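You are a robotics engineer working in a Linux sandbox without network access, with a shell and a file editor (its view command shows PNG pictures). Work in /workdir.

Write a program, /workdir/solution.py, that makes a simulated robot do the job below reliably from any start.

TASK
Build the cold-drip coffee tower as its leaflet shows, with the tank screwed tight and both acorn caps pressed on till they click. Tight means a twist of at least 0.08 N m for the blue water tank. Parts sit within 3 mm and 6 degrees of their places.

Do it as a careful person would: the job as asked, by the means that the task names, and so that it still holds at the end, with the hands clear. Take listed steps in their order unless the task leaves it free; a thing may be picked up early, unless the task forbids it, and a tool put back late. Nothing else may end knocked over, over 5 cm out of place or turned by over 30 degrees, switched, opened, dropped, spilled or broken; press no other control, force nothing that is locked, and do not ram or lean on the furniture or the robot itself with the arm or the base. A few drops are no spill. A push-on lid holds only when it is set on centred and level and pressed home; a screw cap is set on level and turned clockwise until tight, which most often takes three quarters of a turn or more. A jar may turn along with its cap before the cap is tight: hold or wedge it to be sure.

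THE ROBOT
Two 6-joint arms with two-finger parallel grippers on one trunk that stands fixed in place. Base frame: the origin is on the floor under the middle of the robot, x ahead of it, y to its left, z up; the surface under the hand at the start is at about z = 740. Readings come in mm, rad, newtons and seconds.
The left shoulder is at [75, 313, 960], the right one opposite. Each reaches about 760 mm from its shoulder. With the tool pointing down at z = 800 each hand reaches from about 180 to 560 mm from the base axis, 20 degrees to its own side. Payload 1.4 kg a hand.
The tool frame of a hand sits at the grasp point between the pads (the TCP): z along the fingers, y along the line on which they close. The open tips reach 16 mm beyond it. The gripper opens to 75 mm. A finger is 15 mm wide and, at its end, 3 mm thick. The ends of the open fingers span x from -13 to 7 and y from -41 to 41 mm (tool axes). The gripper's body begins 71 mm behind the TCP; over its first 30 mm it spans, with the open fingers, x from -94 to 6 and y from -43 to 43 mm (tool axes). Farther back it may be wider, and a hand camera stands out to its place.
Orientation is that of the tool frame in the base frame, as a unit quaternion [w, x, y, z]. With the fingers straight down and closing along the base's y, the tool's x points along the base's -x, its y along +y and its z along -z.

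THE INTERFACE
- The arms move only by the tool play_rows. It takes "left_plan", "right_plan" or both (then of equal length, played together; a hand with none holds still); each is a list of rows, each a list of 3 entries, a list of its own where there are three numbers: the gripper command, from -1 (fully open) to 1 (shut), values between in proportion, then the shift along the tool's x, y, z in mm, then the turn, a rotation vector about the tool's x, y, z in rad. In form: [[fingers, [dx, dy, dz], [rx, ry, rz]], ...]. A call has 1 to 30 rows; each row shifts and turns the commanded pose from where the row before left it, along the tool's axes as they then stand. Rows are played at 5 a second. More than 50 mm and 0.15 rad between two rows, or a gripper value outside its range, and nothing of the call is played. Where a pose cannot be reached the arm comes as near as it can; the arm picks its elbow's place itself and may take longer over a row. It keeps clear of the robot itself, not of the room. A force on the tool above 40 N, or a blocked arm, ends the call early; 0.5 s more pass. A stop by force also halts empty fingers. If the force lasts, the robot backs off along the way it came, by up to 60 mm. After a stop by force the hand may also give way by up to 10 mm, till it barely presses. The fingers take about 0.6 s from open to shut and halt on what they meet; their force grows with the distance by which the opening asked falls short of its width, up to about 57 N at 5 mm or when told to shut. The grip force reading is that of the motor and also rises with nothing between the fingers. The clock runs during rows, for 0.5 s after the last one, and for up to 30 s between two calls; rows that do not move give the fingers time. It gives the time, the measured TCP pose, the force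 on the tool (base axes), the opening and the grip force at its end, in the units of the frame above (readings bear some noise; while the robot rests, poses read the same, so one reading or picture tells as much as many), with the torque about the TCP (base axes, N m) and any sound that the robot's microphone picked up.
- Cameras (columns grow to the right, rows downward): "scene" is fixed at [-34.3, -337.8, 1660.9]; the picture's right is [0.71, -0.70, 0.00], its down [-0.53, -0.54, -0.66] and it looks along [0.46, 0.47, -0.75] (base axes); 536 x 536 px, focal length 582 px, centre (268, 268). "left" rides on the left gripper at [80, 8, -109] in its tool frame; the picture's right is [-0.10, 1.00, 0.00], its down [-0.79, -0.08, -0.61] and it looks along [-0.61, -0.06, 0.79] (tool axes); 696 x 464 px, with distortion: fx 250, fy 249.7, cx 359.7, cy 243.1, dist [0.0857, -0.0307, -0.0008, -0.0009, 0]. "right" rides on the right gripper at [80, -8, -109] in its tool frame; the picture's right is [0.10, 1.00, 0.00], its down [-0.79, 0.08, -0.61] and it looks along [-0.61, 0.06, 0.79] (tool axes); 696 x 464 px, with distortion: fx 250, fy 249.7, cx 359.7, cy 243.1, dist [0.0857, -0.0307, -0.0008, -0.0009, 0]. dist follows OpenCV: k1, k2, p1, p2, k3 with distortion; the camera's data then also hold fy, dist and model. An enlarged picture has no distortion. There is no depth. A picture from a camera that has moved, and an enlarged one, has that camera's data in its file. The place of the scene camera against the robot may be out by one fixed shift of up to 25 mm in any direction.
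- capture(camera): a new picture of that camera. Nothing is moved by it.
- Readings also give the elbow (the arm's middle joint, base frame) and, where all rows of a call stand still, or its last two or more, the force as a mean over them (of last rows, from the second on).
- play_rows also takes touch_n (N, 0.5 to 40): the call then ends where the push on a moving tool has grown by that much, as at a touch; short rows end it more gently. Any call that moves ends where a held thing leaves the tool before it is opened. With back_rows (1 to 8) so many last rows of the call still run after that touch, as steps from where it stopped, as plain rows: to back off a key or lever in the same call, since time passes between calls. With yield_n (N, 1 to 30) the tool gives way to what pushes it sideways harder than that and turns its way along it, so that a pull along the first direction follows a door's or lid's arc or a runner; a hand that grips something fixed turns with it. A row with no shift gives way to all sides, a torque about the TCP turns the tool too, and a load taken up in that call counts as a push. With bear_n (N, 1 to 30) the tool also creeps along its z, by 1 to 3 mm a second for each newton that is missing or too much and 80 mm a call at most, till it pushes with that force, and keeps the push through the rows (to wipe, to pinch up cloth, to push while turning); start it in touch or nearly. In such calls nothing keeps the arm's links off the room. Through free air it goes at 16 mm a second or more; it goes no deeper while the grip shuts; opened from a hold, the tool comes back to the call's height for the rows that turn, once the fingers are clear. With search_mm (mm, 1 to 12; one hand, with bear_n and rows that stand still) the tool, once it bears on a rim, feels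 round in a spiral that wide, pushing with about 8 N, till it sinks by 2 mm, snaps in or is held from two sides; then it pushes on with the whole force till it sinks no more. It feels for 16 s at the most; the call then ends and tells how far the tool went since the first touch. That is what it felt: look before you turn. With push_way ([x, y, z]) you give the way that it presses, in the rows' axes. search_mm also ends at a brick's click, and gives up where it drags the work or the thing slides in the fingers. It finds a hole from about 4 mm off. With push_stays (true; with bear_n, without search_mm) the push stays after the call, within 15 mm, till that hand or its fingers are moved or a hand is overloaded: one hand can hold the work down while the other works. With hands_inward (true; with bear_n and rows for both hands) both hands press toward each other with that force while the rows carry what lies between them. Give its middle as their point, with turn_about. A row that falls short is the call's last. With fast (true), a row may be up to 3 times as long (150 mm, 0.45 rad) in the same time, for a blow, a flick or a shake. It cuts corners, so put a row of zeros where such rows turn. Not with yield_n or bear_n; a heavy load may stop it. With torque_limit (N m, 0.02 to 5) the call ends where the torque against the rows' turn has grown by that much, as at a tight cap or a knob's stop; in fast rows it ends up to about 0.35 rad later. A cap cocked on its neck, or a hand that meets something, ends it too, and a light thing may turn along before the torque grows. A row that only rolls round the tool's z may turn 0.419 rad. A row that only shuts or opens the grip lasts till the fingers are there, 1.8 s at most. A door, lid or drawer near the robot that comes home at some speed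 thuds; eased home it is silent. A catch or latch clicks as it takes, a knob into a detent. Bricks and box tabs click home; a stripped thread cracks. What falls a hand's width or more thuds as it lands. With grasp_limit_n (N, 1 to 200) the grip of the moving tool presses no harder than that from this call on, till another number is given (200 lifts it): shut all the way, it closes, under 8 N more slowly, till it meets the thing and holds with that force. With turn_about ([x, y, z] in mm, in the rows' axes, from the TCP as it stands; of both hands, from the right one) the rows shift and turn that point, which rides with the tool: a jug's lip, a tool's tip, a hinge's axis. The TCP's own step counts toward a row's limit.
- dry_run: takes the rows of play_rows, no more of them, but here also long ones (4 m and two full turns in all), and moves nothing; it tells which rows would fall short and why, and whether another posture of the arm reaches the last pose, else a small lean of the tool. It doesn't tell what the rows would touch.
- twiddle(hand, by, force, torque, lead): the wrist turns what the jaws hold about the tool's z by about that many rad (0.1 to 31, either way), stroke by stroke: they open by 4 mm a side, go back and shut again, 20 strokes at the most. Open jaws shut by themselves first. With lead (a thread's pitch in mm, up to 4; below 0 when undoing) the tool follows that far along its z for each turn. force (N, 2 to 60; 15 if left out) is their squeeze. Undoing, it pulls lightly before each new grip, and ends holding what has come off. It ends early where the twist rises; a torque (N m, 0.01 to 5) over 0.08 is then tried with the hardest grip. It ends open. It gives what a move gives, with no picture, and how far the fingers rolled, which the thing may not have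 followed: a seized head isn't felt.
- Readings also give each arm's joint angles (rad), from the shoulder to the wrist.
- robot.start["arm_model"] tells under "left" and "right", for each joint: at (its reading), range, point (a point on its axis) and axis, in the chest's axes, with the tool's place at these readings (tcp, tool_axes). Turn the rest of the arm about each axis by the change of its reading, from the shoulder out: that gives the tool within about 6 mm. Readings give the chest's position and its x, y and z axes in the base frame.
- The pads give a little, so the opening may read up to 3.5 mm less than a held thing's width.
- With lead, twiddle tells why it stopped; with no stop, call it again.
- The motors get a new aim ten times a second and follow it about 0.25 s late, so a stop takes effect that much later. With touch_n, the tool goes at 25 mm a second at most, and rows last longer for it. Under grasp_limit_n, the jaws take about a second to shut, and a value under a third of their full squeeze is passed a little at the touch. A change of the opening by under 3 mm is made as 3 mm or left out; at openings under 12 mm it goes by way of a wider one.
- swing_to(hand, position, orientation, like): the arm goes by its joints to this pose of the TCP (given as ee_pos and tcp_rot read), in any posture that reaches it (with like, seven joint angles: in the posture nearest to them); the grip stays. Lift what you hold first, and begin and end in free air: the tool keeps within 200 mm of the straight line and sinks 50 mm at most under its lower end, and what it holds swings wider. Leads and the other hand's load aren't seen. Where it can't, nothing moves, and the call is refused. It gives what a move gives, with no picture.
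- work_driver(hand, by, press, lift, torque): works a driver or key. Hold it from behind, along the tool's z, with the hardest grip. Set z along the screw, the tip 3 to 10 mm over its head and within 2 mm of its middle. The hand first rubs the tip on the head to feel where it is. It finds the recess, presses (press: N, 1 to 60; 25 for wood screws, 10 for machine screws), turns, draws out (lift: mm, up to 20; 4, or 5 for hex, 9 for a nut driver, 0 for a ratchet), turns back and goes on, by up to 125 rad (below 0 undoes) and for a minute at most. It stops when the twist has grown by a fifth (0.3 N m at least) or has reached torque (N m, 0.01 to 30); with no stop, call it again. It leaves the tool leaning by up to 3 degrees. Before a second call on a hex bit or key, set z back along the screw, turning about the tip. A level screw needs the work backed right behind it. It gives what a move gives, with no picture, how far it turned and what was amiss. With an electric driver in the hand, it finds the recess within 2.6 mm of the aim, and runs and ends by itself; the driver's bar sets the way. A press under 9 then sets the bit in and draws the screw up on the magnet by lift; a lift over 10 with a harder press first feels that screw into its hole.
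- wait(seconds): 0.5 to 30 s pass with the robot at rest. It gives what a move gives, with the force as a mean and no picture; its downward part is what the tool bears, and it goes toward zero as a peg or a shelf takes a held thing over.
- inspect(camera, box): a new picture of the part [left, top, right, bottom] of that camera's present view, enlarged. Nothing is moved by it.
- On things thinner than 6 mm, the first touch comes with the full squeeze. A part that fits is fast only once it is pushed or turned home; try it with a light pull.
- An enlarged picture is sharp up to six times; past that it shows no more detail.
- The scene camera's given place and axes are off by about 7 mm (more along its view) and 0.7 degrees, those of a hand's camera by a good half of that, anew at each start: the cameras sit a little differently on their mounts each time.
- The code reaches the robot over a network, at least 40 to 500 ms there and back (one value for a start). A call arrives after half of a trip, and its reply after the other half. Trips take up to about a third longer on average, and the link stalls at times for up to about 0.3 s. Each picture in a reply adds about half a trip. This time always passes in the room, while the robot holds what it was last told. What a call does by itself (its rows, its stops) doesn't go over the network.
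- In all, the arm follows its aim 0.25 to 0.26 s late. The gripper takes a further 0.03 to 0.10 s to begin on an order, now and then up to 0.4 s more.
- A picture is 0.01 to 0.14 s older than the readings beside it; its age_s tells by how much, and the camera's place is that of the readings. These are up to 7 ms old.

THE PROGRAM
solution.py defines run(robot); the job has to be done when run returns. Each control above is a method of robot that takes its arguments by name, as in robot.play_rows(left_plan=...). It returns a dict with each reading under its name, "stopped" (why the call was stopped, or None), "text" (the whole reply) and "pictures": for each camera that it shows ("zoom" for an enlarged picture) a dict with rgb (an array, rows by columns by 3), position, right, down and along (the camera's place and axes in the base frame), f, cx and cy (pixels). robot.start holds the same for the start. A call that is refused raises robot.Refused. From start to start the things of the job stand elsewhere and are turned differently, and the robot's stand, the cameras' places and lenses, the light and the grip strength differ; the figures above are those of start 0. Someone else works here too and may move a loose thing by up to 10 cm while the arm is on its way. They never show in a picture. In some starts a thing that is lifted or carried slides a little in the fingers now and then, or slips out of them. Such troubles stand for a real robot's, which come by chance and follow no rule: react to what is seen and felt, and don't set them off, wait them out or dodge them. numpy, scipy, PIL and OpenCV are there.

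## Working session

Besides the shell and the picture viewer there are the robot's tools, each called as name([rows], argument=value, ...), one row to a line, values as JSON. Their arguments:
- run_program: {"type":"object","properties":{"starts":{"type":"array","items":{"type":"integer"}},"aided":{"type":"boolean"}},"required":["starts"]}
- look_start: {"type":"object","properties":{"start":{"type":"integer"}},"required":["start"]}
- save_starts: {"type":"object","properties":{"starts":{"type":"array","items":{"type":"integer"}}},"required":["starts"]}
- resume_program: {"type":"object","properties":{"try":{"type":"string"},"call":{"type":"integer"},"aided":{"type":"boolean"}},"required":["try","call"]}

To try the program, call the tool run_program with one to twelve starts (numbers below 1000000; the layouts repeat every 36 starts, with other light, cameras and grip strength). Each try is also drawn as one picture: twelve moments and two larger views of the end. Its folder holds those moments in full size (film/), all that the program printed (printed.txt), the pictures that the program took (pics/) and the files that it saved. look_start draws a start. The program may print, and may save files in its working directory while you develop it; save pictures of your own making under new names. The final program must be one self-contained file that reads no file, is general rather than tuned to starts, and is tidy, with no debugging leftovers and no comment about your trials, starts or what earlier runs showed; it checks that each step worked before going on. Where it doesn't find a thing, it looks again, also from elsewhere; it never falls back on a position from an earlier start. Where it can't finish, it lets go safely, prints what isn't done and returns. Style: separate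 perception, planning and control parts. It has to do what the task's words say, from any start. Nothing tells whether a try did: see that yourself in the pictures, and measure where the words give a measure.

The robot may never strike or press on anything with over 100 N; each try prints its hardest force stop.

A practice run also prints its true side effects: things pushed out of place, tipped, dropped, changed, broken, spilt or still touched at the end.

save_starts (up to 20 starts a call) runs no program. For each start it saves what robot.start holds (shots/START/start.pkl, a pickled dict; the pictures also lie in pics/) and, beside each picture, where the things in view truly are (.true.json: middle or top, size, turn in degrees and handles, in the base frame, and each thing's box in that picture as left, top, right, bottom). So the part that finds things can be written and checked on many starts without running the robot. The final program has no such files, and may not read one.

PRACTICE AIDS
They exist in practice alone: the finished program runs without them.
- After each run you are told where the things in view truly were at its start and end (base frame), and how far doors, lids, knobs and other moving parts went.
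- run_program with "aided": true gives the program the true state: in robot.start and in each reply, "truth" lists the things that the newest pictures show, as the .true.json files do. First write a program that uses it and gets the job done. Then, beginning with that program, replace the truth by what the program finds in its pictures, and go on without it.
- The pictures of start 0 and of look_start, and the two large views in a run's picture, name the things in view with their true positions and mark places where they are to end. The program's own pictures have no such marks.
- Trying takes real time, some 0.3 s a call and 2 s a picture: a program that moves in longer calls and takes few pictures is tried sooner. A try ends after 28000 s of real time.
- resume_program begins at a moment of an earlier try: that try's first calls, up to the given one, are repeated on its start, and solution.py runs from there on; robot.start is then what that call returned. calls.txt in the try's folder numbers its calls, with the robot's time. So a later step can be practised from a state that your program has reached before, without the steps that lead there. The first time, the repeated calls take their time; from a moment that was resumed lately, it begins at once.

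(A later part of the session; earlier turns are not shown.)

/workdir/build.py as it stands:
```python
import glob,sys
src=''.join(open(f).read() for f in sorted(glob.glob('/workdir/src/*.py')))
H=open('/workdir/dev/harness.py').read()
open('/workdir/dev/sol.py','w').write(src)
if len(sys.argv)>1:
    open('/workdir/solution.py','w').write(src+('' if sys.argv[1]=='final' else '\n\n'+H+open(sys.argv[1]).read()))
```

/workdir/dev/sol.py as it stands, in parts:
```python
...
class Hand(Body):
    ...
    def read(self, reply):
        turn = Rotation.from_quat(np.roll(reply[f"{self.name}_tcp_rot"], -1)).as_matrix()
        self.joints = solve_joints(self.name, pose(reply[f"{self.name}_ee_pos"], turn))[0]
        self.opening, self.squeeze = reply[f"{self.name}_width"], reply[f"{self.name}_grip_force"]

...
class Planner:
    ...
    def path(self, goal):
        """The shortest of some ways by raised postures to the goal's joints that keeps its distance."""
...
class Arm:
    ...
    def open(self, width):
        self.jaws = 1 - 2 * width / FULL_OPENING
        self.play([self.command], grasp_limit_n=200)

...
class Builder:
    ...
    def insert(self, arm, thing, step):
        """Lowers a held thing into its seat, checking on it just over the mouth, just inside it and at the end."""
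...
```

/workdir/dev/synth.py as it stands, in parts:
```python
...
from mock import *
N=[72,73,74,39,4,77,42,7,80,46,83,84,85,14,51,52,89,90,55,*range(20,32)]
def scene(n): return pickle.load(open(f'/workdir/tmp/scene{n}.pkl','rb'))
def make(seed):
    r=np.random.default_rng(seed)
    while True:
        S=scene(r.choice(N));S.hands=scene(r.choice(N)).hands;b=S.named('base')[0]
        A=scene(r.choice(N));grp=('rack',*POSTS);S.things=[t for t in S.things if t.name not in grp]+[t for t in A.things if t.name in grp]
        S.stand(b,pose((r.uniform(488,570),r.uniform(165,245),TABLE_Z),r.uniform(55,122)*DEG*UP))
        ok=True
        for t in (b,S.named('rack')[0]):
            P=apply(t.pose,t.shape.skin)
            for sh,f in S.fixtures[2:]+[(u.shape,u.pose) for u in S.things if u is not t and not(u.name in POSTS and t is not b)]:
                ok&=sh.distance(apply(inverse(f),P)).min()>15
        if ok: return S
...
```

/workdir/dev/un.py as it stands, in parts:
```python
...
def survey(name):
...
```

run_program(starts=[32,68,35])

```text
start 32: the program ran to its end; ended at 452 s after 350 calls; force stops 0; side effects: none; picture: runs/108_start32/film.png
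truly, at the start (base frame, mm): tower base middle [568.0, 193.0, 753.0], turned -104.0 degrees; cork pad middle [403.0, 582.0, 756.0], turned -81.0 degrees; small carafe middle [363.0, 490.0, 770.0], turned -81.0 degrees; carafe funnel middle [452.0, 318.0, 750.0], turned -64.0 degrees; two-pin post middle [625.0, -1.0, 809.0], turned -95.0 degrees; two-pin post middle [619.0, -61.0, 809.0], turned -95.0 degrees; round-hole shelf middle [487.0, 477.0, 757.0], turned -87.0 degrees; brass collar middle [361.0, 317.0, 747.0], turned -93.0 degrees; amber brew cup middle [442.0, 213.0, 770.0], turned -93.0 degrees; stemmed filter middle [322.0, 203.0, 765.0], turned -79.0 degrees; drip dish middle [448.0, 91.0, 747.0], turned -97.0 degrees; socket post middle [614.0, -121.0, 798.0], turned -95.0 degrees; socket post middle [608.0, -180.0, 798.0], turned -95.0 degrees; square-hole shelf middle [580.0, 481.0, 757.0], turned -87.0 degrees; drip valve middle [507.0, 0.0, 772.0], turned -99.0 degrees; tank lid middle [353.0, -163.0, 752.0], turned -83.0 degrees
truly, at the end (base frame, mm): tower base middle [568.0, 193.0, 753.0], turned -104.0 degrees; cork pad middle [403.0, 582.0, 756.0], turned -81.0 degrees; small carafe middle [363.0, 490.0, 770.0], turned -81.0 degrees; carafe funnel middle [452.0, 318.0, 750.0], turned -64.0 degrees; two-pin post middle [583.0, 255.0, 813.0], turned -83.0 degrees; two-pin post middle [553.0, 132.0, 813.0], turned -82.0 degrees; round-hole shelf middle [568.0, 193.0, 855.0], turned -104.0 degrees; brass collar middle [361.0, 317.0, 747.0], turned -93.0 degrees; amber brew cup middle [442.0, 213.0, 770.0], turned -93.0 degrees; stemmed filter middle [322.0, 203.0, 765.0], turned -79.0 degrees; drip dish middle [448.0, 91.0, 747.0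], turned -97.0 degrees; socket post middle [584.0, 256.0, 912.0], turned -30.0 degrees; socket post middle [553.0, 132.0, 912.0], turned -66.0 degrees; square-hole shelf middle [569.0, 193.0, 951.0], turned -104.0 degrees; drip valve middle [507.0, 0.0, 772.0], turned -99.0 degrees; tank lid middle [353.0, -163.0, 752.0], turned -83.0 degrees
   shut left 17.4 tilt 65 head -9 hand moved [ 0.   0.3 -0.  -0.   0.   0. ]
   shut right 17.1 tilt 55 head 12 hand moved [-0.7 -0.8  0.3  0.4  0.1  0.3]
   shut right 17.4 tilt 54 head 40 hand moved [-0.  -0.6  0.   0.1  0.   0. ]
   shut left 0.0 tilt 25 head 18 hand moved [-1.7  1.   3.7 -0.3 -0.5 -0.7]
   shut left 47.7 tilt 19 head 4 hand moved [ 1.  -1.9  1.6  0.4 -0.2 -0.1]
   shut left 48.3 tilt 19 head -14 hand moved [-0.  -0.8  0.8  0.5 -0.1  0. ]

start 68: the program ran to its end; ended at 471 s after 353 calls; force stops 0; side effects: none; picture: runs/108_start68/film.png
truly, at the start (base frame, mm): tower base middle [568.0, 193.0, 753.0], turned -104.0 degrees; cork pad middle [403.0, 582.0, 756.0], turned -81.0 degrees; small carafe middle [363.0, 490.0, 770.0], turned -81.0 degrees; carafe funnel middle [452.0, 318.0, 750.0], turned -64.0 degrees; two-pin post middle [625.0, -2.0, 809.0], turned -95.0 degrees; two-pin post middle [619.0, -61.0, 809.0], turned -95.0 degrees; round-hole shelf middle [487.0, 476.0, 757.0], turned -87.0 degrees; brass collar middle [361.0, 317.0, 747.0], turned -93.0 degrees; amber brew cup middle [442.0, 213.0, 770.0], turned -93.0 degrees; stemmed filter middle [322.0, 203.0, 765.0], turned -79.0 degrees; drip dish middle [448.0, 91.0, 747.0], turned -97.0 degrees; socket post middle [614.0, -121.0, 798.0], turned -95.0 degrees; socket post middle [608.0, -181.0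, 798.0], turned -95.0 degrees; square-hole shelf middle [580.0, 481.0, 757.0], turned -87.0 degrees; drip valve middle [507.0, 0.0, 772.0], turned -99.0 degrees; tank lid middle [353.0, -163.0, 752.0], turned -83.0 degrees
truly, at the end (base frame, mm): tower base middle [568.0, 193.0, 753.0], turned -104.0 degrees; cork pad middle [403.0, 582.0, 756.0], turned -81.0 degrees; small carafe middle [363.0, 490.0, 770.0], turned -81.0 degrees; carafe funnel middle [452.0, 318.0, 750.0], turned -64.0 degrees; two-pin post middle [584.0, 256.0, 813.0], turned -82.0 degrees; two-pin post middle [553.0, 131.0, 813.0], turned -82.0 degrees; round-hole shelf middle [568.0, 193.0, 855.0], turned -104.0 degrees; brass collar middle [361.0, 317.0, 747.0], turned -93.0 degrees; amber brew cup middle [442.0, 213.0, 770.0], turned -93.0 degrees; stemmed filter middle [322.0, 203.0, 765.0], turned -79.0 degrees; drip dish middle [448.0, 91.0, 747.0], turned -97.0 degrees; socket post middle [584.0, 256.0, 912.0], turned -30.0 degrees; socket post middle [553.0, 132.0, 912.0], turned -66.0 degrees; square-hole shelf middle [569.0, 193.0, 951.0], turned -104.0 degrees; drip valve middle [507.0, 0.0, 772.0], turned -99.0 degrees; tank lid middle [353.0, -163.0, 752.0], turned -83.0 degrees
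via table False
   shut left 17.4 tilt 65 head -9 hand moved [ 0.1  0.9  0.  -0.   0.   0. ]
   shut right 17.0 tilt 55 head 12 hand moved [ 0.2 -0.8 -0.2  0.1  0.2  0.2]
   shut right 17.6 tilt 54 head 39 hand moved [-0.2 -0.4 -0.1 -0.   0.   0. ]
   shut left 0.0 tilt 25 head 19 hand moved [ 3.5  1.2  5.2 -0.3  0.4 -0.5]
   shut left 47.6 tilt 23 head -21 hand moved [ 0.2 -0.6 -0.1  0.2  0.1 -0. ]
   shut left 48.2 tilt 22 head -58 hand moved [-0.1  0.   0.  -0.  -0.  -0. ]

start 35: the program ran to its end; ended at 152 s after 105 calls; force stops 0; side effects: none; picture: runs/108_start35/film.png
truly, at the start (base frame, mm): tower base middle [548.0, 245.0, 753.0], turned -85.0 degrees; cork pad middle [517.0, 643.0, 756.0], turned -88.0 degrees; small carafe middle [378.0, 515.0, 770.0], turned -102.0 degrees; carafe funnel middle [405.0, 399.0, 750.0], turned -114.0 degrees; two-pin post middle [623.0, 50.0, 809.0], turned -75.0 degrees; two-pin post middle [639.0, -8.0, 809.0], turned -75.0 degrees; round-hole shelf middle [545.0, 450.0, 757.0], turned -77.0 degrees; brass collar middle [377.0, 309.0, 747.0], turned -96.0 degrees; amber brew cup middle [406.0, 217.0, 770.0], turned -75.0 degrees; stemmed filter middle [414.0, 120.0, 765.0], turned -97.0 degrees; drip dish middle [433.0, 35.0, 747.0], turned -83.0 degrees; socket post middle [655.0, -66.0, 798.0], turned -75.0 degrees; socket post middle [671.0, -124.0, 798.0], turned -75.0 degrees; square-hole shelf middle [636.0, 470.0, 757.0], turned -77.0 degrees; drip valve middle [529.0, 83.0, 772.0], turned -98.0 degrees; tank lid middle [519.0, -203.0, 752.0], turned -85.0 degrees
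truly, at the end (base frame, mm): tower base middle [548.0, 245.0, 753.0], turned -85.0 degrees; cork pad middle [549.0, 245.0, 754.0], turned 177.0 degrees; small carafe middle [378.0, 515.0, 770.0], turned -102.0 degrees; carafe funnel middle [405.0, 399.0, 750.0], turned -114.0 degrees; two-pin post middle [623.0, 50.0, 809.0], turned -75.0 degrees; two-pin post middle [639.0, -8.0, 809.0], turned -75.0 degrees; round-hole shelf middle [545.0, 450.0, 757.0], turned -77.0 degrees; brass collar middle [377.0, 309.0, 747.0], turned -96.0 degrees; amber brew cup middle [406.0, 217.0, 770.0], turned -75.0 degrees; stemmed filter middle [414.0, 120.0, 765.0], turned -97.0 degrees; drip dish middle [433.0, 35.0, 747.0], turned -83.0 degrees; socket post middle [655.0, -66.0, 798.0], turned -75.0 degrees; socket post middle [671.0, -124.0, 798.0], turned -75.0 degrees; square-hole shelf middle [636.0, 470.0, 757.0], turned -77.0 degrees; drip valve middle [529.0, 83.0, 772.0], turned -98.0 degrees; tank lid middle [519.0, -203.0, 752.0], turned -85.0 degrees
   shut left 53.0 tilt 40 head 83 hand moved [-2.1 -2.2  0.6  0.5 -0.5 -0.3]
   shut left 53.2 tilt 40 head -12 hand moved [ 0.1  0.3  0.  -0.1  0.   0. ]
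```

```bash
cd /workdir; cut -c1-110 tmp/sy_a.txt | head -24; grep FAIL tmp/sy_a.txt | cut -c1-400; awk '/^STEP/{p=/square/} p' runs/108_start32/out.txt | cut -c1-190 | head -30; (timeout 280 python3 dev/un.py 103_start58 103_start121 099_start23 099_start26 > tmp/un_a.txt 2>&1 & timeout 280 python3 dev/un.py 103_start126 103_start161 099_start29 099_start30 > tmp/un_b.txt 2>&1; wait); head -c 1500 tmp/un_a.txt tmp/un_b.txt
```

```text
s100 b552,237,101 r661,-83,96 ok 774s cpu 31 corL20/+36 carL15/+36 funL15/+24 twoL50/-24 twoL60/-36 rouL7/-0 c
s101 b559,194,120 r610,-79,110 ok 748s cpu 32 corL35/+84 carL20/+24 funL20/+24 twoL40/-33 twoL50/-33 rouL30/-7
s102 b516,227,91 r687,-45,94 ok 763s cpu 34 corL30/+84 carL10/+36 funL10/+24 twoL55/-25 twoL60/-25 rouL0/+91 c
s103 b511,217,101 r627,-62,117 ok 759s cpu 46 corL40/+60 carL10/+24 funL10/+12 twoL40/-26 twoL50/-26 rouL7/-4 
s104 b548,198,98 r634,-59,82 ok 763s cpu 81 corL25/+84 carL15/+36 funL20/+0 twoL50/-26 twoL55/-26 rouL17/+124 
s105 b495,205,81 r604,-96,81 ok 763s cpu 58 corL15/+12 carL10/+36 funL10/+12 twoL50/-27 twoL50/-39 rouL15/+80 
s106 b514,244,114 r625,-91,67 ok 779s cpu 30 corL40/+72 carL10/+36 funL10/+12 twoL55/-41 twoL55/-41 rouL15/+85
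s107 b529,223,87 r610,-79,110 ok 759s cpu 29 corL10/+12 carL10/+36 funL15/+24 twoL40/-33 twoL50/-33 rouL15/+66
s108 b533,197,63 r689,-75,96 ok 787s cpu 35 corL15/+36 carL15/+36 funL15/+24 twoL60/-23 twoL65/-35 rouL17/+67 
s109 b500,205,91 r625,-91,67 ok 771s cpu 33 corL10/+24 carL10/+36 funL10/+24 twoL55/-29 twoL55/-41 rouL15/+78 
s110 b546,205,71 r684,-64,103 ok 750s cpu 29 corL20/+36 carL15/+36 funL15/+24 twoL55/-29 twoL60/-29 rouL7/-0 c
s111 b529,217,106 r686,-55,60 ok 766s cpu 33 corL30/+84 carL10/+36 funL15/+24 twoL65/-36 twoL65/-24 rouL15/-58
s112 b553,166,60 r688,-73,90 ok 746s cpu 31 corL15/+36 carL20/+24 funL20/+12 twoL60/-17 twoL65/-29 rouL13/+4 c
s113 b499,213,85 r634,-59,82 ok 759s cpu 30 corL15/+12 carL10/+36 funL10/+12 twoL50/-26 twoL50/-26 rouL15/+80 
STEP ('square-hole shelf', 0)
  look 38 c296 t380 cpu0.1 square- sup 0.94 moved [0.3 0.9 0.1 0.  0.  0.1] hand 0.6
   shut left 0.0 tilt 25 head 18 hand moved [-1.7  1.   3.7 -0.3 -0.5 -0.7]
   steer 2 True [-0.7  0.  -2.8] rot [ 0.1  0.2 -0.1]
   steer 5 False [2.3 0.5 3.3] rot [ 0.2 -0.5 -0.1]
  look 39 c308 t400 cpu0.2 square- sup 0.92 moved [3.4 2.8 0.2 0.  0.  0.7] hand 0.5
  look 40 c310 t406 cpu0.1 square- sup 0.90 moved [ 0.2 -0.2  0.1  0.   0.   0.2] hand 0.2
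   steer 8 True [0.7 0.8 0.6] rot [-0.  -0.1 -0. ]
   shut left 47.7 tilt 19 head 4 hand moved [ 1.  -1.9  1.6  0.4 -0.2 -0.1]
  look 41 c321 t418 cpu0.2 square- sup 0.76 moved [-0.7 -2.2 -0.6 -0.1  0.3 -0.3] hand 0.0
  look 42 c325 t428 cpu0.8 square- sup 0.88 moved [ 0.3  2.1 -0.5  0.1  0.3  0.3] tower 82 0 0 72 80 78 off seat [-2.7  3.2 39.7] tilt 0.4 hand 1.2 1.6
   lower 2 True -1.3,0.5,4.1 0.1,-0.4,2.0 -0.2,-0.9,-2.8 rot [-0.   0.9 -0.2]
  look 43 c330 t432 cpu0.7 square- sup 0.85 moved [ 0.1  0.1 -0.1  0.1 -0.1 -0.1] tower 84 0 0 71 86 79 off seat [-0.1 -0.4 23. ] tilt 0.8 hand 1.4 0.9
   lower 4 True -0.1,-0.4,9.0 0.1,-0.2,5.9 -0.3,-0.1,1.6 0.3,-0.3,1.2 -0.5,-0.5,-2.4 rot [ 0.3  1.3 -0.1]
  look 44 c336 t436 cpu1.6 square- sup 0.89 moved [-0.1 -0.4  0.1 -0.1  0.1 -0.1] tower 85 37 0 66 84 78 off seat [-0.4 -0.5 11.7] tilt 1.4 hand 1.4 1.0
   lower 5 True -0.4,-0.5,11.0 -0.0,-0.6,8.4 -0.2,-0.2,3.7 -0.4,0.7,1.9 0.6,-0.4,2.3 0.8,-0.4,-0.5 rot [ 0.1  1.5 -0.2]
  look 45 c343 t443 cpu1.7 square- sup 0.91 moved [-0.2 -0.3  0.   0.2 -0.  -0. ] tower 82 35 0 73 80 70 off seat [ 0.2 -0.4  0.2] tilt 1.5 hand 1.2 1.0
   shut left 48.3 tilt 19 head -14 hand moved [-0.  -0.8  0.8  0.5 -0.1  0. ]
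  look 46 c350 t451 cpu0.8 square- sup 0.91 moved [ 0.4  0.7 -0.   0.   0.2 -0. ] tower 64 0 0 85 84 75 off seat [ 0.2 -0.4 -0. ] tilt 0.2 hand 1.0 0.7
CHECKPOINT 12 call 350 t 451.3 cpu 127 rss 230 18:15
==> tmp/un_a.txt <==
103_start58 [] [] rou 1.21 squ 1.22 car 1.10 cor 1.10
103_start121 [] [] squ 1.14 blo 1.25 two 1.16 soc 1.19
Traceback (most recent call last):
  File "/workdir/dev/un.py", line 44, in <module>
    Scene.examine=ex;S.take_stock(near);Scene.examine=old
                     ~~~~~~~~~~~~^^^^^^
  File "/workdir/dev/sol.py", line 1259, in take_stock
    self.admit(name, self.sightings(finder, name, tilts, floor, rigour) if name in self.missing() else [])
                     ~~~~~~~~~~~~~~^^^^^^^^^^^^^^^^^^^^^^^^^^^^^^^^^^^^
  File "/workdir/dev/sol.py", line 1218, in sightings
    frames += itertools.islice((frame for frame in proposals if self.is_vacant(name, frame)), count)
  File "/workdir/dev/sol.py", line 1218, in <genexpr>
    frames += itertools.islice((frame for frame in proposals if self.is_vacant(name, frame)), count)
                                                   ^^^^^^^^^
  File "/workdir/dev/sol.py", line 1092, in propose
    merits = self.merits(np.c_[apply(frame, rows[:, :3]), rows[:, 3:] @ frame[:3, :3].T])
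  File "/workdir/dev/sol.py", line 1069, in merits
    layers = [cv2.copyMakeBorder(layer, *[half] * 4, cv2.BORDER_CONSTANT) for layer in self.edge_map(level)]
                                                                                       ~~~~~~~~~~~~~^^^^^^^
  File "/workdir/dev/sol.py", line 1050, in edge_map
    camera = inverse(view.camera)
                     ^^^^^^^^^^^
  File "/workdir/dev/sol.py", line 690, in camera
    return self.hand.po
==> tmp/un_b.txt <==
103_start126 [] [] rac 1.16 blo 1.16 lid 1.28 two 1.30
103_start161 [] [] two 1.23 soc 1.30
Traceback (most recent call last):
  File "/workdir/dev/un.py", line 44, in <module>
    Scene.examine=ex;S.take_stock(near);Scene.examine=old
                     ~~~~~~~~~~~~^^^^^^
  File "/workdir/dev/sol.py", line 1259, in take_stock
    self.admit(name, self.sightings(finder, name, tilts, floor, rigour) if name in self.missing() else [])
                     ~~~~~~~~~~~~~~^^^^^^^^^^^^^^^^^^^^^^^^^^^^^^^^^^^^
  File "/workdir/dev/sol.py", line 1218, in sightings
    frames += itertools.islice((frame for frame in proposals if self.is_vacant(name, frame)), count)
  File "/workdir/dev/sol.py", line 1218, in <genexpr>
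    frames += itertools.islice((frame for frame in proposals if self.is_vacant(name, frame)), count)
                                                   ^^^^^^^^^
  File "/workdir/dev/sol.py", line 1092, in propose
    merits = self.merits(np.c_[apply(frame, rows[:, :3]), rows[:, 3:] @ frame[:3, :3].T])
  File "/workdir/dev/sol.py", line 1069, in merits
    layers = [cv2.copyMakeBorder(layer, *[half] * 4, cv2.BORDER_CONSTANT) for layer in self.edge_map(level)]
                                                                                       ~~~~~~~~~~~~~^^^^^^^
  File "/workdir/dev/sol.py", line 1050, in edge_map
    camera = inverse(view.camera)
                     ^^^^^^^^^^^
  File "/workdir/dev/sol.py", line 690, in camera
    return self.hand.pose @ self.hand.mo
```

```bash
cd /workdir && tail -n 4 tmp/un_a.txt | cut -c1-200; python3 - <<'E'
import sys; sys.path.insert(0,'/workdir/dev')
from un import *
print('stand shape in old cache', np.shape(survey('099_start23')[0]['left'].stand))
E
cat > tmp/g6.py <<'E'
import sys; sys.path.insert(0,'/workdir/dev')
src=open('/workdir/dev/synth.py').read().replace('r.uniform(488,570)','r.uniform(563,571)').replace('*range(20,32)]','*range(20,33),32,32,35,57,58,61,62,64,121,126]')
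exec(src)
E
(timeout 330 python3 -u tmp/g6.py s200 s201 s202 s203 s204 s205 s206 > tmp/sy_a.txt 2>&1 & timeout 330 python3 -u tmp/g6.py s210 s211 s212 s213 s214 s215 s216 > tmp/sy_b.txt 2>&1; wait); cat tmp/sy_a.txt tmp/sy_b.txt | sed -E 's/ cor.* (soc[LR][^ ]* (DRAW )?squ)/ .. \1/' | cut -c1-260 | head -40
```

```text
  File "/workdir/dev/sol.py", line 614, in share
    shift = way * self.lengthwise(joints) @ self.stand
            ~~~~~~~~~~~~~~~~~~~~~~~~~~~~~~^~~~~~~~~~~~
ValueError: matmul: Input operand 1 has a mismatch in its core dimension 0, with gufunc signature (n?,k),(k,m?)->(n?,m?) (size 4 is different from 6)
stand shape in old cache (4, 4)
s200 b567,194,59 r634,-59,82 ok 748s cpu 35 .. socL65/-14 squL32/+64 acoL40/-48 acoL35/-48 valL40/+15 tanL50/-36 lidL45/-48
s201 b566,212,100 r687,-45,94 ok 777s cpu 40 .. socR65/+11 DRAW squL20/-53 acoL30/-36 acoL40/-48 valL35/-29 tanL50/-48 lidL45/-60
s202 b569,219,75 r627,-79,93 ok 767s cpu 38 .. socR60/+10 DRAW squL24/+27 acoL40/-36 acoL35/-48 valL40/+3 tanL55/-36 lidL45/-48
s203 b563,183,76 r597,-48,96 ok 767s cpu 35 .. socL65/-12 DRAW squL24/+18 acoL35/-48 acoL35/-48 valL40/+9 tanL55/-36 lidL50/-48
s204 b567,182,55 r690,-71,90 ok 779s cpu 37 .. socR55/+19 squL20/+53 acoL40/-48 acoL35/-48 valL40/-9 tanL55/-48 lidL45/-60
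s205 b569,180,83 r686,-55,60 ok 777s cpu 39 .. socL70/-60 DRAW squL21/-47 acoL35/-48 acoL40/+0 valL40/-8 tanL50/-36 lidL45/-60
s206 b570,190,114 r640,-54,105 ok 766s cpu 36 .. socL70/-51 DRAW squL31/+101 acoL30/-48 acoL40/+0 valL40/-38 tanL55/-36 lidL45/-60
s210 b566,214,56 r608,-96,80 ok 762s cpu 35 .. socR60/+9 squL20/+62 acoL40/-48 acoL30/-48 valL35/-67 tanL55/-36 lidL50/-48
s211 b564,216,76 r627,-62,117 ok 772s cpu 40 .. socR60/+22 DRAW squL21/+42 acoL35/-24 acoL35/-48 valL35/-4 tanL50/-48 lidL45/-60
s212 b566,227,66 r616,-90,84 ok 774s cpu 40 .. socR60/+13 DRAW squL20/+51 acoL40/-48 acoL40/-36 valL40/-51 tanL55/-36 lidL45/-48
s213 b566,196,81 r661,-83,96 ok 796s cpu 41 .. socR60/+12 DRAW squL18/-14 acoL35/-36 acoL40/-48 valL40/-12 tanL55/-36 lidL45/-48
s214 b563,237,86 r659,-82,97 ok 768s cpu 35 .. socR65/+13 squL13/+1 acoL35/-48 acoL40/-36 valL35/-6 tanL50/-36 lidL40/-60
s215 b570,233,90 r597,-69,87 ok 783s cpu 38 .. socL65/-68 DRAW squL20/-40 acoL35/-36 acoL35/-48 valL35/-2 tanL50/-48 lidL45/-60
s216 b565,212,99 r619,-101,98 ok 764s cpu 33 .. socR60/+27 squL13/+13 acoL30/-48 acoL40/-60 valL35/-31 tanL50/-48 lidL50/-48
```

```bash
cd /workdir && python3 build.py final && cp solution.py tmp/sol_109.py && cp -r src tmp/src_w19b && python3 -c "
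import importlib.util as u; s=u.spec_from_file_location('s','solution.py'); m=u.module_from_spec(s); s.loader.exec_module(m); print('ok')"; grep -c -E "pickle|truth|/workdir" solution.py
```

```text
ok
0
```

run_program(starts=[248,249,250,251,252,253,254,255,256,257])

```text
start 248: the program ran to its end; ended at 2667 s after 1634 calls; force stops 0; side effects: none; picture: runs/109_start248/film.png
truly, at the start (base frame, mm): tower base middle [568.0, 193.0, 753.0], turned -104.0 degrees; cork pad middle [403.0, 582.0, 756.0], turned -81.0 degrees; small carafe middle [363.0, 490.0, 770.0], turned -81.0 degrees; carafe funnel middle [452.0, 318.0, 750.0], turned -64.0 degrees; two-pin post middle [625.0, -2.0, 809.0], turned -95.0 degrees; two-pin post middle [619.0, -61.0, 809.0], turned -95.0 degrees; round-hole shelf middle [487.0, 476.0, 757.0], turned -87.0 degrees; brass collar middle [361.0, 317.0, 747.0], turned -93.0 degrees; amber brew cup middle [442.0, 213.0, 770.0], turned -93.0 degrees; stemmed filter middle [322.0, 203.0, 765.0], turned -79.0 degrees; drip dish middle [448.0, 91.0, 747.0], turned -97.0 degrees; socket post middle [614.0, -121.0, 798.0], turned -95.0 degrees; socket post middle [608.0, -181.0, 798.0], turned -95.0 degrees; square-hole shelf middle [580.0, 481.0, 757.0], turned -87.0 degrees; drip valve middle [507.0, 0.0, 772.0], turned -99.0 degrees; tank lid middle [353.0, -163.0, 752.0], turned -83.0 degrees
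truly, at the end (base frame, mm): tower base middle [568.0, 193.0, 753.0], turned -104.0 degrees; cork pad middle [568.0, 194.0, 754.0], turned -125.0 degrees; small carafe middle [568.0, 192.0, 789.0], turned -110.0 degrees; carafe funnel middle [568.0, 192.0, 821.0], turned -72.0 degrees; two-pin post middle [584.0, 255.0, 813.0], turned -84.0 degrees; two-pin post middle [553.0, 131.0, 813.0], turned -68.0 degrees; round-hole shelf middle [568.0, 193.0, 855.0], turned -104.0 degrees; brass collar middle [568.0, 193.0, 860.0], turned -100.0 degrees; amber brew cup middle [568.0, 194.0, 874.0], turned -89.0 degrees; stemmed filter middle [568.0, 195.0, 873.0], turned -64.0 degrees; drip dish middle [568.0, 194.0, 905.0], turned -68.0 degrees; socket post middle [584.0, 255.0, 912.0], turned -35.0 degrees; socket post middle [880.0, -305.0, 749.0], turned -32.0 degrees; square-hole shelf middle [580.0, 481.0, 757.0], turned -87.0 degrees; drip valve middle [507.0, 0.0, 772.0], turned -99.0 degrees; tank lid middle [353.0, -163.0, 752.0], turned -83.0 degrees
Trying again: the socket post doesn't go in.
Trying again: the socket post doesn't go in.
Trying again: the socket post doesn't go in.
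Trying again: the socket post doesn't go in.
Stopped: the socket post doesn't go in.
Not done: socket post, square-hole shelf, acorn cap, acorn cap, valve, tank, lid.

start 249: the program ran to its end; ended at 2041 s after 1255 calls; force stops 0; side effects: none; picture: runs/109_start249/film.png
truly, at the start (base frame, mm): tower base middle [516.0, 238.0, 753.0], turned -74.0 degrees; cork pad middle [529.0, 611.0, 756.0], turned -66.0 degrees; small carafe middle [322.0, 408.0, 770.0], turned -89.0 degrees; carafe funnel middle [391.0, 404.0, 750.0], turned -98.0 degrees; two-pin post middle [664.0, 24.0, 809.0], turned -115.0 degrees; two-pin post middle [639.0, -31.0, 809.0], turned -115.0 degrees; round-hole shelf middle [514.0, 450.0, 757.0], turned -75.0 degrees; brass collar middle [387.0, 302.0, 747.0], turned -98.0 degrees; amber brew cup middle [366.0, 206.0, 770.0], turned -87.0 degrees; stemmed filter middle [354.0, 104.0, 765.0], turned -87.0 degrees; drip dish middle [418.0, 55.0, 747.0], turned -90.0 degrees; socket post middle [614.0, -86.0, 798.0], turned -115.0 degrees; socket post middle [589.0, -140.0, 798.0], turned -115.0 degrees; square-hole shelf middle [604.0, 475.0, 757.0], turned -75.0 degrees; drip valve middle [501.0, -33.0, 772.0], turned -108.0 degrees; tank lid middle [384.0, -80.0, 752.0], turned -95.0 degrees
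truly, at the end (base frame, mm): tower base middle [516.0, 238.0, 753.0], turned -74.0 degrees; cork pad middle [516.0, 239.0, 754.0], turned -106.0 degrees; small carafe middle [514.0, 238.0, 789.0], turned -115.0 degrees; carafe funnel middle [514.0, 238.0, 821.0], turned -124.0 degrees; two-pin post middle [498.0, 300.0, 813.0], turned -85.0 degrees; two-pin post middle [533.0, 177.0, 813.0], turned -121.0 degrees; round-hole shelf middle [515.0, 238.0, 855.0], turned -75.0 degrees; brass collar middle [516.0, 239.0, 860.0], turned -101.0 degrees; amber brew cup middle [516.0, 240.0, 874.0], turned -79.0 degrees; stemmed filter middle [515.0, 239.0, 873.0], turned -55.0 degrees; drip dish middle [516.0, 240.0, 905.0], turned -69.0 degrees; socket post middle [498.0, 300.0, 912.0], turned -73.0 degrees; socket post middle [533.0, 177.0, 912.0], turned -47.0 degrees; square-hole shelf middle [515.0, 238.0, 951.0], turned -74.0 degrees; drip valve middle [516.0, 238.0, 948.0], turned -75.0 degrees; tank lid middle [516.0, 238.0, 1029.0], turned -50.0 degrees
The tower is built.

start 250: the program ran to its end; ended at 1635 s after 1309 calls; force stops 0; side effects: none; picture: runs/109_start250/film.png
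truly, at the start (base frame, mm): tower base middle [489.0, 206.0, 753.0], turned -102.0 degrees; cork pad middle [394.0, 501.0, 756.0], turned -78.0 degrees; small carafe middle [498.0, 536.0, 770.0], turned -92.0 degrees; carafe funnel middle [346.0, 388.0, 750.0], turned -83.0 degrees; two-pin post middle [634.0, 8.0, 809.0], turned -101.0 degrees; two-pin post middle [623.0, -51.0, 809.0], turned -101.0 degrees; round-hole shelf middle [507.0, 407.0, 757.0], turned -79.0 degrees; brass collar middle [368.0, 314.0, 747.0], turned -95.0 degrees; amber brew cup middle [359.0, 201.0, 770.0], turned -108.0 degrees; stemmed filter middle [369.0, 134.0, 765.0], turned -88.0 degrees; drip dish middle [404.0, 56.0, 747.0], turned -68.0 degrees; socket post middle [612.0, -110.0, 798.0], turned -101.0 degrees; square-hole shelf middle [598.0, 425.0, 757.0], turned -79.0 degrees; drip valve middle [485.0, 58.0, 772.0], turned -91.0 degrees; tank lid middle [328.0, -141.0, 752.0], turned -87.0 degrees; acorn cap middle [422.0, -62.0, 750.0], turned -91.0 degrees
truly, at the end (base frame, mm): tower base middle [489.0, 206.0, 753.0], turned -102.0 degrees; cork pad middle [489.0, 205.0, 754.0], turned -120.0 degrees; small carafe middle [488.0, 206.0, 789.0], turned -135.0 degrees; carafe funnel middle [488.0, 206.0, 821.0], turned -112.0 degrees; two-pin post middle [503.0, 268.0, 813.0], turned -80.0 degrees; two-pin post middle [475.0, 144.0, 813.0], turned -78.0 degrees; round-hole shelf middle [489.0, 206.0, 855.0], turned 77.0 degrees; brass collar middle [489.0, 205.0, 860.0], turned -113.0 degrees; amber brew cup middle [489.0, 205.0, 874.0], turned -102.0 degrees; stemmed filter middle [488.0, 205.0, 873.0], turned -71.0 degrees; drip dish middle [489.0, 205.0,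 905.0], turned -51.0 degrees; socket post middle [503.0, 269.0, 912.0], turned -42.0 degrees; socket post middle [475.0, 144.0, 912.0], turned -98.0 degrees; square-hole shelf middle [489.0, 206.0, 951.0], turned -103.0 degrees; drip valve middle [489.0, 206.0, 948.0], turned -103.0 degrees; tank lid middle [488.0, 207.0, 1029.0], turned -46.0 degrees
The tower is built.

start 251: the program ran to its end; ended at 1800 s after 1304 calls; force stops 0; side effects: none; picture: runs/109_start251/film.png
truly, at the start (base frame, mm): tower base middle [548.0, 245.0, 753.0], turned -85.0 degrees; cork pad middle [517.0, 643.0, 756.0], turned -88.0 degrees; small carafe middle [378.0, 515.0, 770.0], turned -102.0 degrees; carafe funnel middle [405.0, 399.0, 750.0], turned -114.0 degrees; two-pin post middle [623.0, 50.0, 809.0], turned -75.0 degrees; two-pin post middle [639.0, -8.0, 809.0], turned -75.0 degrees; round-hole shelf middle [545.0, 450.0, 757.0], turned -77.0 degrees; brass collar middle [377.0, 309.0, 747.0], turned -96.0 degrees; amber brew cup middle [406.0, 217.0, 770.0], turned -75.0 degrees; stemmed filter middle [414.0, 120.0, 765.0], turned -97.0 degrees; drip dish middle [433.0, 35.0, 747.0], turned -83.0 degrees; socket post middle [655.0, -66.0, 798.0], turned -75.0 degrees; socket post middle [671.0, -124.0, 798.0], turned -75.0 degrees; square-hole shelf middle [636.0, 470.0, 757.0], turned -77.0 degrees; drip valve middle [529.0, 83.0, 772.0], turned -98.0 degrees; tank lid middle [519.0, -203.0, 752.0], turned -85.0 degrees
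truly, at the end (base frame, mm): tower base middle [548.0, 245.0, 753.0], turned -85.0 degrees; cork pad middle [548.0, 245.0, 754.0], turned 176.0 degrees; small carafe middle [548.0, 245.0, 789.0], turned -139.0 degrees; carafe funnel middle [548.0, 245.0, 821.0], turned -128.0 degrees; two-pin post middle [543.0, 309.0, 813.0], turned -51.0 degrees; two-pin post middle [553.0, 181.0, 813.0], turned -62.0 degrees; round-hole shelf middle [548.0, 245.0, 855.0], turned -85.0 degrees; brass collar middle [548.0, 245.0, 860.0], turned -97.0 degrees; amber brew cup middle [548.0, 246.0, 874.0], turned -64.0 degrees; stemmed filter middle [547.0, 246.0, 873.0], turned -75.0 degrees; drip dish middle [548.0, 246.0, 905.0], turned -48.0 degrees; socket post middle [543.0, 310.0, 912.0], turned -28.0 degrees; socket post middle [553.0, 182.0, 912.0], turned -27.0 degrees; square-hole shelf middle [548.0, 245.0, 951.0], turned -85.0 degrees; drip valve middle [549.0, 246.0, 948.0], turned -85.0 degrees; tank lid middle [549.0, 246.0, 1029.0], turned -39.0 degrees
The tower is built.

start 252: the program ran to its end; ended at 1765 s after 1362 calls; force stops 0; side effects: none; picture: runs/109_start252/film.png
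truly, at the start (base frame, mm): tower base middle [523.0, 222.0, 753.0], turned -66.0 degrees; cork pad middle [420.0, 593.0, 756.0], turned -96.0 degrees; small carafe middle [368.0, 492.0, 770.0], turned -67.0 degrees; carafe funnel middle [342.0, 392.0, 750.0], turned -96.0 degrees; two-pin post middle [631.0, 4.0, 809.0], turned -111.0 degrees; two-pin post middle [609.0, -52.0, 809.0], turned -111.0 degrees; round-hole shelf middle [485.0, 425.0, 757.0], turned -89.0 degrees; brass collar middle [362.0, 315.0, 747.0], turned -90.0 degrees; amber brew cup middle [352.0, 217.0, 770.0], turned -115.0 degrees; stemmed filter middle [356.0, 146.0, 765.0], turned -86.0 degrees; drip dish middle [349.0, 64.0, 747.0], turned -58.0 degrees; socket post middle [587.0, -108.0, 798.0], turned -111.0 degrees; socket post middle [565.0, -164.0, 798.0], turned -111.0 degrees; square-hole shelf middle [578.0, 427.0, 757.0], turned -89.0 degrees; drip valve middle [459.0, 64.0, 772.0], turned -81.0 degrees; tank lid middle [383.0, -138.0, 752.0], turned -125.0 degrees
truly, at the end (base frame, mm): tower base middle [523.0, 222.0, 753.0], turned -66.0 degrees; cork pad middle [522.0, 221.0, 754.0], turned -126.0 degrees; small carafe middle [522.0, 221.0, 789.0], turned -108.0 degrees; carafe funnel middle [522.0, 221.0, 821.0], turned -125.0 degrees; two-pin post middle [496.0, 281.0, 813.0], turned -90.0 degrees; two-pin post middle [548.0, 163.0, 813.0], turned -104.0 degrees; round-hole shelf middle [522.0, 222.0, 855.0], turned 114.0 degrees; brass collar middle [522.0, 222.0, 860.0], turned -97.0 degrees; amber brew cup middle [521.0, 223.0, 874.0], turned -109.0 degrees; stemmed filter middle [522.0, 223.0, 873.0], turned -46.0 degrees; drip dish middle [521.0, 223.0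, 905.0], turned -29.0 degrees; socket post middle [496.0, 281.0, 912.0], turned -55.0 degrees; socket post middle [548.0, 164.0, 912.0], turned -99.0 degrees; square-hole shelf middle [522.0, 222.0, 951.0], turned -66.0 degrees; drip valve middle [522.0, 222.0, 948.0], turned -65.0 degrees; tank lid middle [522.0, 223.0, 1029.0], turned -71.0 degrees
Trying again: the filter isn't where it should be.
The tower is built.

start 253: the program ran to its end; ended at 1466 s after 883 calls; force stops 0; side effects: none; picture: runs/109_start253/film.png
truly, at the start (base frame, mm): tower base middle [503.0, 230.0, 753.0], turned -105.0 degrees; cork pad middle [362.0, 632.0, 756.0], turned -111.0 degrees; small carafe middle [327.0, 485.0, 770.0], turned -96.0 degrees; carafe funnel middle [343.0, 410.0, 750.0], turned -106.0 degrees; two-pin post middle [606.0, 33.0, 809.0], turned -88.0 degrees; two-pin post middle [608.0, -27.0, 809.0], turned -88.0 degrees; round-hole shelf middle [478.0, 450.0, 757.0], turned -89.0 degrees; brass collar middle [342.0, 318.0, 747.0], turned -107.0 degrees; amber brew cup middle [362.0, 221.0, 770.0], turned -79.0 degrees; stemmed filter middle [321.0, 148.0, 765.0], turned -82.0 degrees; drip dish middle [364.0, 64.0, 747.0], turned -84.0 degrees; socket post middle [609.0, -87.0, 798.0], turned -88.0 degrees; socket post middle [611.0, -147.0, 798.0], turned -88.0 degrees; square-hole shelf middle [571.0, 452.0, 757.0], turned -89.0 degrees; drip valve middle [498.0, 5.0, 772.0], turned -106.0 degrees; tank lid middle [350.0, -197.0, 752.0], turned -66.0 degrees
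truly, at the end (base frame, mm): tower base middle [500.0, 231.0, 753.0], turned -104.0 degrees; cork pad middle [500.0, 231.0, 754.0], turned -178.0 degrees; small carafe middle [499.0, 231.0, 789.0], turned -139.0 degrees; carafe funnel middle [499.0, 231.0, 821.0], turned -141.0 degrees; two-pin post middle [362.0, 439.0, 749.0], turned 1.0 degrees; two-pin post middle [516.0, 293.0, 813.0], turned -56.0 degrees; round-hole shelf middle [478.0, 450.0, 757.0], turned -89.0 degrees; brass collar middle [340.0, 319.0, 747.0], turned -107.0 degrees; amber brew cup middle [362.0, 221.0, 770.0], turned -79.0 degrees; stemmed filter middle [321.0, 148.0, 765.0], turned -82.0 degrees; drip dish middle [364.0, 64.0, 747.0], turned -84.0 degrees; socket post middle [609.0, -87.0, 798.0], turned -88.0 degrees; socket post middle [611.0, -147.0, 798.0], turned -88.0 degrees; square-hole shelf middle [571.0, 452.0, 757.0], turned -89.0 degrees; drip valve middle [498.0, 5.0, 772.0], turned -106.0 degrees; tank lid middle [350.0, -197.0, 752.0], turned -66.0 degrees
Trying again: the two-pin post isn't where it should be.
Trying again: the two-pin post isn't where it should be.
Trying again: the two-pin post isn't where it should be.
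Trying again: the two-pin post isn't where it should be.
Trying again: the two-pin post isn't where it should be.
Trying again: the two-pin post isn't where it should be.
Stopped: not found: two-pin post.
Not done: two-pin post, round-hole shelf, collar, cup, filter, dish, socket post, socket post, square-hole shelf, acorn cap, acorn cap, valve, tank, lid.

start 254: the program ran to its end; ended at 1633 s after 1256 calls; force stops 0; side effects: none; picture: runs/109_start254/film.png
truly, at the start (base frame, mm): tower base middle [538.0, 176.0, 753.0], turned -119.0 degrees; cork pad middle [409.0, 579.0, 756.0], turned -118.0 degrees; small carafe middle [395.0, 490.0, 770.0], turned -115.0 degrees; carafe funnel middle [356.0, 390.0, 750.0], turned -74.0 degrees; two-pin post middle [646.0, 20.0, 809.0], turned -93.0 degrees; two-pin post middle [642.0, -40.0, 809.0], turned -93.0 degrees; round-hole shelf middle [500.0, 432.0, 757.0], turned -84.0 degrees; brass collar middle [365.0, 309.0, 747.0], turned -86.0 degrees; amber brew cup middle [378.0, 223.0, 770.0], turned -78.0 degrees; stemmed filter middle [381.0, 151.0, 765.0], turned -115.0 degrees; drip dish middle [391.0, 44.0, 747.0], turned -66.0 degrees; socket post middle [639.0, -100.0, 798.0], turned -93.0 degrees; socket post middle [636.0, -160.0, 798.0], turned -93.0 degrees; square-hole shelf middle [593.0, 442.0, 757.0], turned -84.0 degrees; drip valve middle [494.0, 2.0, 772.0], turned -85.0 degrees; tank lid middle [335.0, -105.0, 752.0], turned -118.0 degrees
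truly, at the end (base frame, mm): tower base middle [538.0, 176.0, 753.0], turned -119.0 degrees; cork pad middle [537.0, 176.0, 754.0], turned -162.0 degrees; small carafe middle [538.0, 176.0, 789.0], turned -150.0 degrees; carafe funnel middle [538.0, 176.0, 821.0], turned -98.0 degrees; two-pin post middle [570.0, 232.0, 813.0], turned -87.0 degrees; two-pin post middle [506.0, 121.0, 813.0], turned -71.0 degrees; round-hole shelf middle [538.0, 176.0, 855.0], turned -120.0 degrees; brass collar middle [538.0, 176.0, 860.0], turned -98.0 degrees; amber brew cup middle [539.0, 177.0, 874.0], turned -78.0 degrees; stemmed filter middle [539.0, 177.0, 873.0], turned -103.0 degrees; drip dish middle [539.0, 177.0, 905.0], turned -43.0 degrees; socket post middle [570.0, 232.0, 912.0], turned -33.0 degrees; socket post middle [506.0, 121.0, 912.0], turned -48.0 degrees; square-hole shelf middle [538.0, 176.0, 951.0], turned -120.0 degrees; drip valve middle [538.0, 177.0, 948.0], turned -29.0 degrees; tank lid middle [539.0, 177.0, 1029.0], turned -70.0 degrees
The tower is built.

start 255: the program ran to its end; ended at 1890 s after 1391 calls; force stops 0; side effects: none; picture: runs/109_start255/film.png
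truly, at the start (base frame, mm): tower base middle [563.0, 222.0, 753.0], turned -119.0 degrees; cork pad middle [386.0, 603.0, 756.0], turned -63.0 degrees; small carafe middle [374.0, 494.0, 770.0], turned -104.0 degrees; carafe funnel middle [383.0, 406.0, 750.0], turned -90.0 degrees; two-pin post middle [586.0, 18.0, 809.0], turned -62.0 degrees; two-pin post middle [614.0, -35.0, 809.0], turned -62.0 degrees; round-hole shelf middle [508.0, 527.0, 757.0], turned -114.0 degrees; brass collar middle [421.0, 326.0, 747.0], turned -104.0 degrees; amber brew cup middle [362.0, 208.0, 770.0], turned -75.0 degrees; stemmed filter middle [439.0, 139.0, 765.0], turned -107.0 degrees; drip dish middle [376.0, 35.0, 747.0], turned -83.0 degrees; socket post middle [642.0, -88.0, 798.0], turned -62.0 degrees; socket post middle [670.0, -141.0, 798.0], turned -62.0 degrees; square-hole shelf middle [593.0, 489.0, 757.0], turned -114.0 degrees; drip valve middle [461.0, 42.0, 772.0], turned -76.0 degrees; tank lid middle [367.0, -136.0, 752.0], turned -112.0 degrees
truly, at the end (base frame, mm): tower base middle [563.0, 222.0, 753.0], turned -119.0 degrees; cork pad middle [563.0, 222.0, 754.0], turned -98.0 degrees; small carafe middle [562.0, 222.0, 789.0], turned -151.0 degrees; carafe funnel middle [562.0, 222.0, 821.0], turned -124.0 degrees; two-pin post middle [532.0, 166.0, 813.0], turned -46.0 degrees; round-hole shelf middle [563.0, 222.0, 855.0], turned -119.0 degrees; brass collar middle [563.0, 221.0, 860.0], turned -115.0 degrees; amber brew cup middle [563.0, 222.0, 874.0], turned -73.0 degrees; stemmed filter middle [564.0, 222.0, 873.0], turned -93.0 degrees; drip dish middle [564.0, 221.0, 905.0], turned -58.0 degrees; socket post middle [594.0, 278.0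, 912.0], turned -11.0 degrees; socket post middle [532.0, 166.0, 912.0], turned -19.0 degrees; square-hole shelf middle [563.0, 222.0, 951.0], turned -119.0 degrees; drip valve middle [563.0, 222.0, 948.0], turned -28.0 degrees; tank lid middle [563.0, 222.0, 1029.0], turned -64.0 degrees; acorn cap middle [594.0, 278.0, 966.0], turned -78.0 degrees
The tower is built.

start 256: the program ran to its end; ended at 1738 s after 1375 calls; force stops 0; side effects: none; picture: runs/109_start256/film.png
truly, at the start (base frame, mm): tower base middle [548.0, 220.0, 753.0], turned -74.0 degrees; cork pad middle [417.0, 631.0, 756.0], turned -73.0 degrees; small carafe middle [385.0, 510.0, 770.0], turned -91.0 degrees; carafe funnel middle [459.0, 420.0, 750.0], turned -58.0 degrees; two-pin post middle [751.0, 21.0, 809.0], turned -109.0 degrees; two-pin post middle [732.0, -36.0, 809.0], turned -109.0 degrees; round-hole shelf middle [547.0, 471.0, 757.0], turned -85.0 degrees; brass collar middle [406.0, 336.0, 747.0], turned -94.0 degrees; amber brew cup middle [422.0, 246.0, 770.0], turned -60.0 degrees; stemmed filter middle [388.0, 176.0, 765.0], turned -92.0 degrees; drip dish middle [438.0, 42.0, 747.0], turned -75.0 degrees; socket post middle [713.0, -93.0, 798.0], turned -109.0 degrees; socket post middle [693.0, -150.0, 798.0], turned -109.0 degrees; square-hole shelf middle [639.0, 480.0, 757.0], turned -85.0 degrees; drip valve middle [515.0, 30.0, 772.0], turned -88.0 degrees; tank lid middle [408.0, -86.0, 752.0], turned -128.0 degrees
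truly, at the end (base frame, mm): tower base middle [548.0, 220.0, 753.0], turned -74.0 degrees; cork pad middle [548.0, 220.0, 754.0], turned -157.0 degrees; small carafe middle [548.0, 221.0, 789.0], turned -128.0 degrees; carafe funnel middle [548.0, 220.0, 821.0], turned -83.0 degrees; two-pin post middle [530.0, 282.0, 813.0], turned -98.0 degrees; two-pin post middle [565.0, 159.0, 813.0], turned -52.0 degrees; round-hole shelf middle [548.0, 220.0, 855.0], turned 106.0 degrees; brass collar middle [547.0, 220.0, 860.0], turned -107.0 degrees; amber brew cup middle [547.0, 220.0, 874.0], turned -61.0 degrees; stemmed filter middle [547.0, 220.0, 873.0], turned -82.0 degrees; drip dish middle [546.0, 220.0, 905.0], turned -41.0 degrees; socket post middle [530.0, 283.0, 912.0], turned -69.0 degrees; socket post middle [565.0, 159.0, 912.0], turned -71.0 degrees; square-hole shelf middle [548.0, 221.0, 951.0], turned -74.0 degrees; drip valve middle [548.0, 221.0, 948.0], turned -74.0 degrees; tank lid middle [549.0, 222.0, 1029.0], turned -82.0 degrees
The tower is built.

start 257: the program ran to its end; ended at 1894 s after 1290 calls; force stops 0; side effects: none; picture: runs/109_start257/film.png
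truly, at the start (base frame, mm): tower base middle [552.0, 235.0, 753.0], turned -78.0 degrees; cork pad middle [356.0, 594.0, 756.0], turned -108.0 degrees; small carafe middle [394.0, 483.0, 770.0], turned -100.0 degrees; carafe funnel middle [449.0, 393.0, 750.0], turned -89.0 degrees; two-pin post middle [682.0, 43.0, 809.0], turned -85.0 degrees; two-pin post middle [687.0, -17.0, 809.0], turned -85.0 degrees; round-hole shelf middle [525.0, 450.0, 757.0], turned -86.0 degrees; brass collar middle [379.0, 313.0, 747.0], turned -118.0 degrees; amber brew cup middle [411.0, 201.0, 770.0], turned -98.0 degrees; stemmed filter middle [328.0, 148.0, 765.0], turned -55.0 degrees; drip dish middle [377.0, 66.0, 747.0], turned -85.0 degrees; socket post middle [692.0, -77.0, 798.0], turned -85.0 degrees; socket post middle [697.0, -136.0, 798.0], turned -85.0 degrees; square-hole shelf middle [618.0, 456.0, 757.0], turned -86.0 degrees; drip valve middle [471.0, 19.0, 772.0], turned -78.0 degrees; tank lid middle [498.0, -181.0, 752.0], turned -84.0 degrees
truly, at the end (base frame, mm): tower base middle [552.0, 235.0, 753.0], turned -78.0 degrees; cork pad middle [552.0, 235.0, 754.0], turned -162.0 degrees; small carafe middle [552.0, 235.0, 789.0], turned -132.0 degrees; carafe funnel middle [551.0, 235.0, 821.0], turned -108.0 degrees; two-pin post middle [539.0, 298.0, 813.0], turned -67.0 degrees; two-pin post middle [564.0, 173.0, 813.0], turned -90.0 degrees; round-hole shelf middle [551.0, 235.0, 855.0], turned -79.0 degrees; brass collar middle [551.0, 235.0, 860.0], turned -125.0 degrees; amber brew cup middle [551.0, 235.0, 874.0], turned -93.0 degrees; stemmed filter middle [552.0, 234.0, 873.0], turned -26.0 degrees; drip dish middle [551.0, 235.0,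 905.0], turned -56.0 degrees; socket post middle [539.0, 299.0, 912.0], turned -50.0 degrees; socket post middle [564.0, 173.0, 912.0], turned -75.0 degrees; square-hole shelf middle [551.0, 236.0, 951.0], turned -79.0 degrees; drip valve middle [551.0, 237.0, 948.0], turned -78.0 degrees; tank lid middle [551.0, 237.0, 1029.0], turned -42.0 degrees
Trying again: the carafe isn't where it should be.
The tower is built.
```

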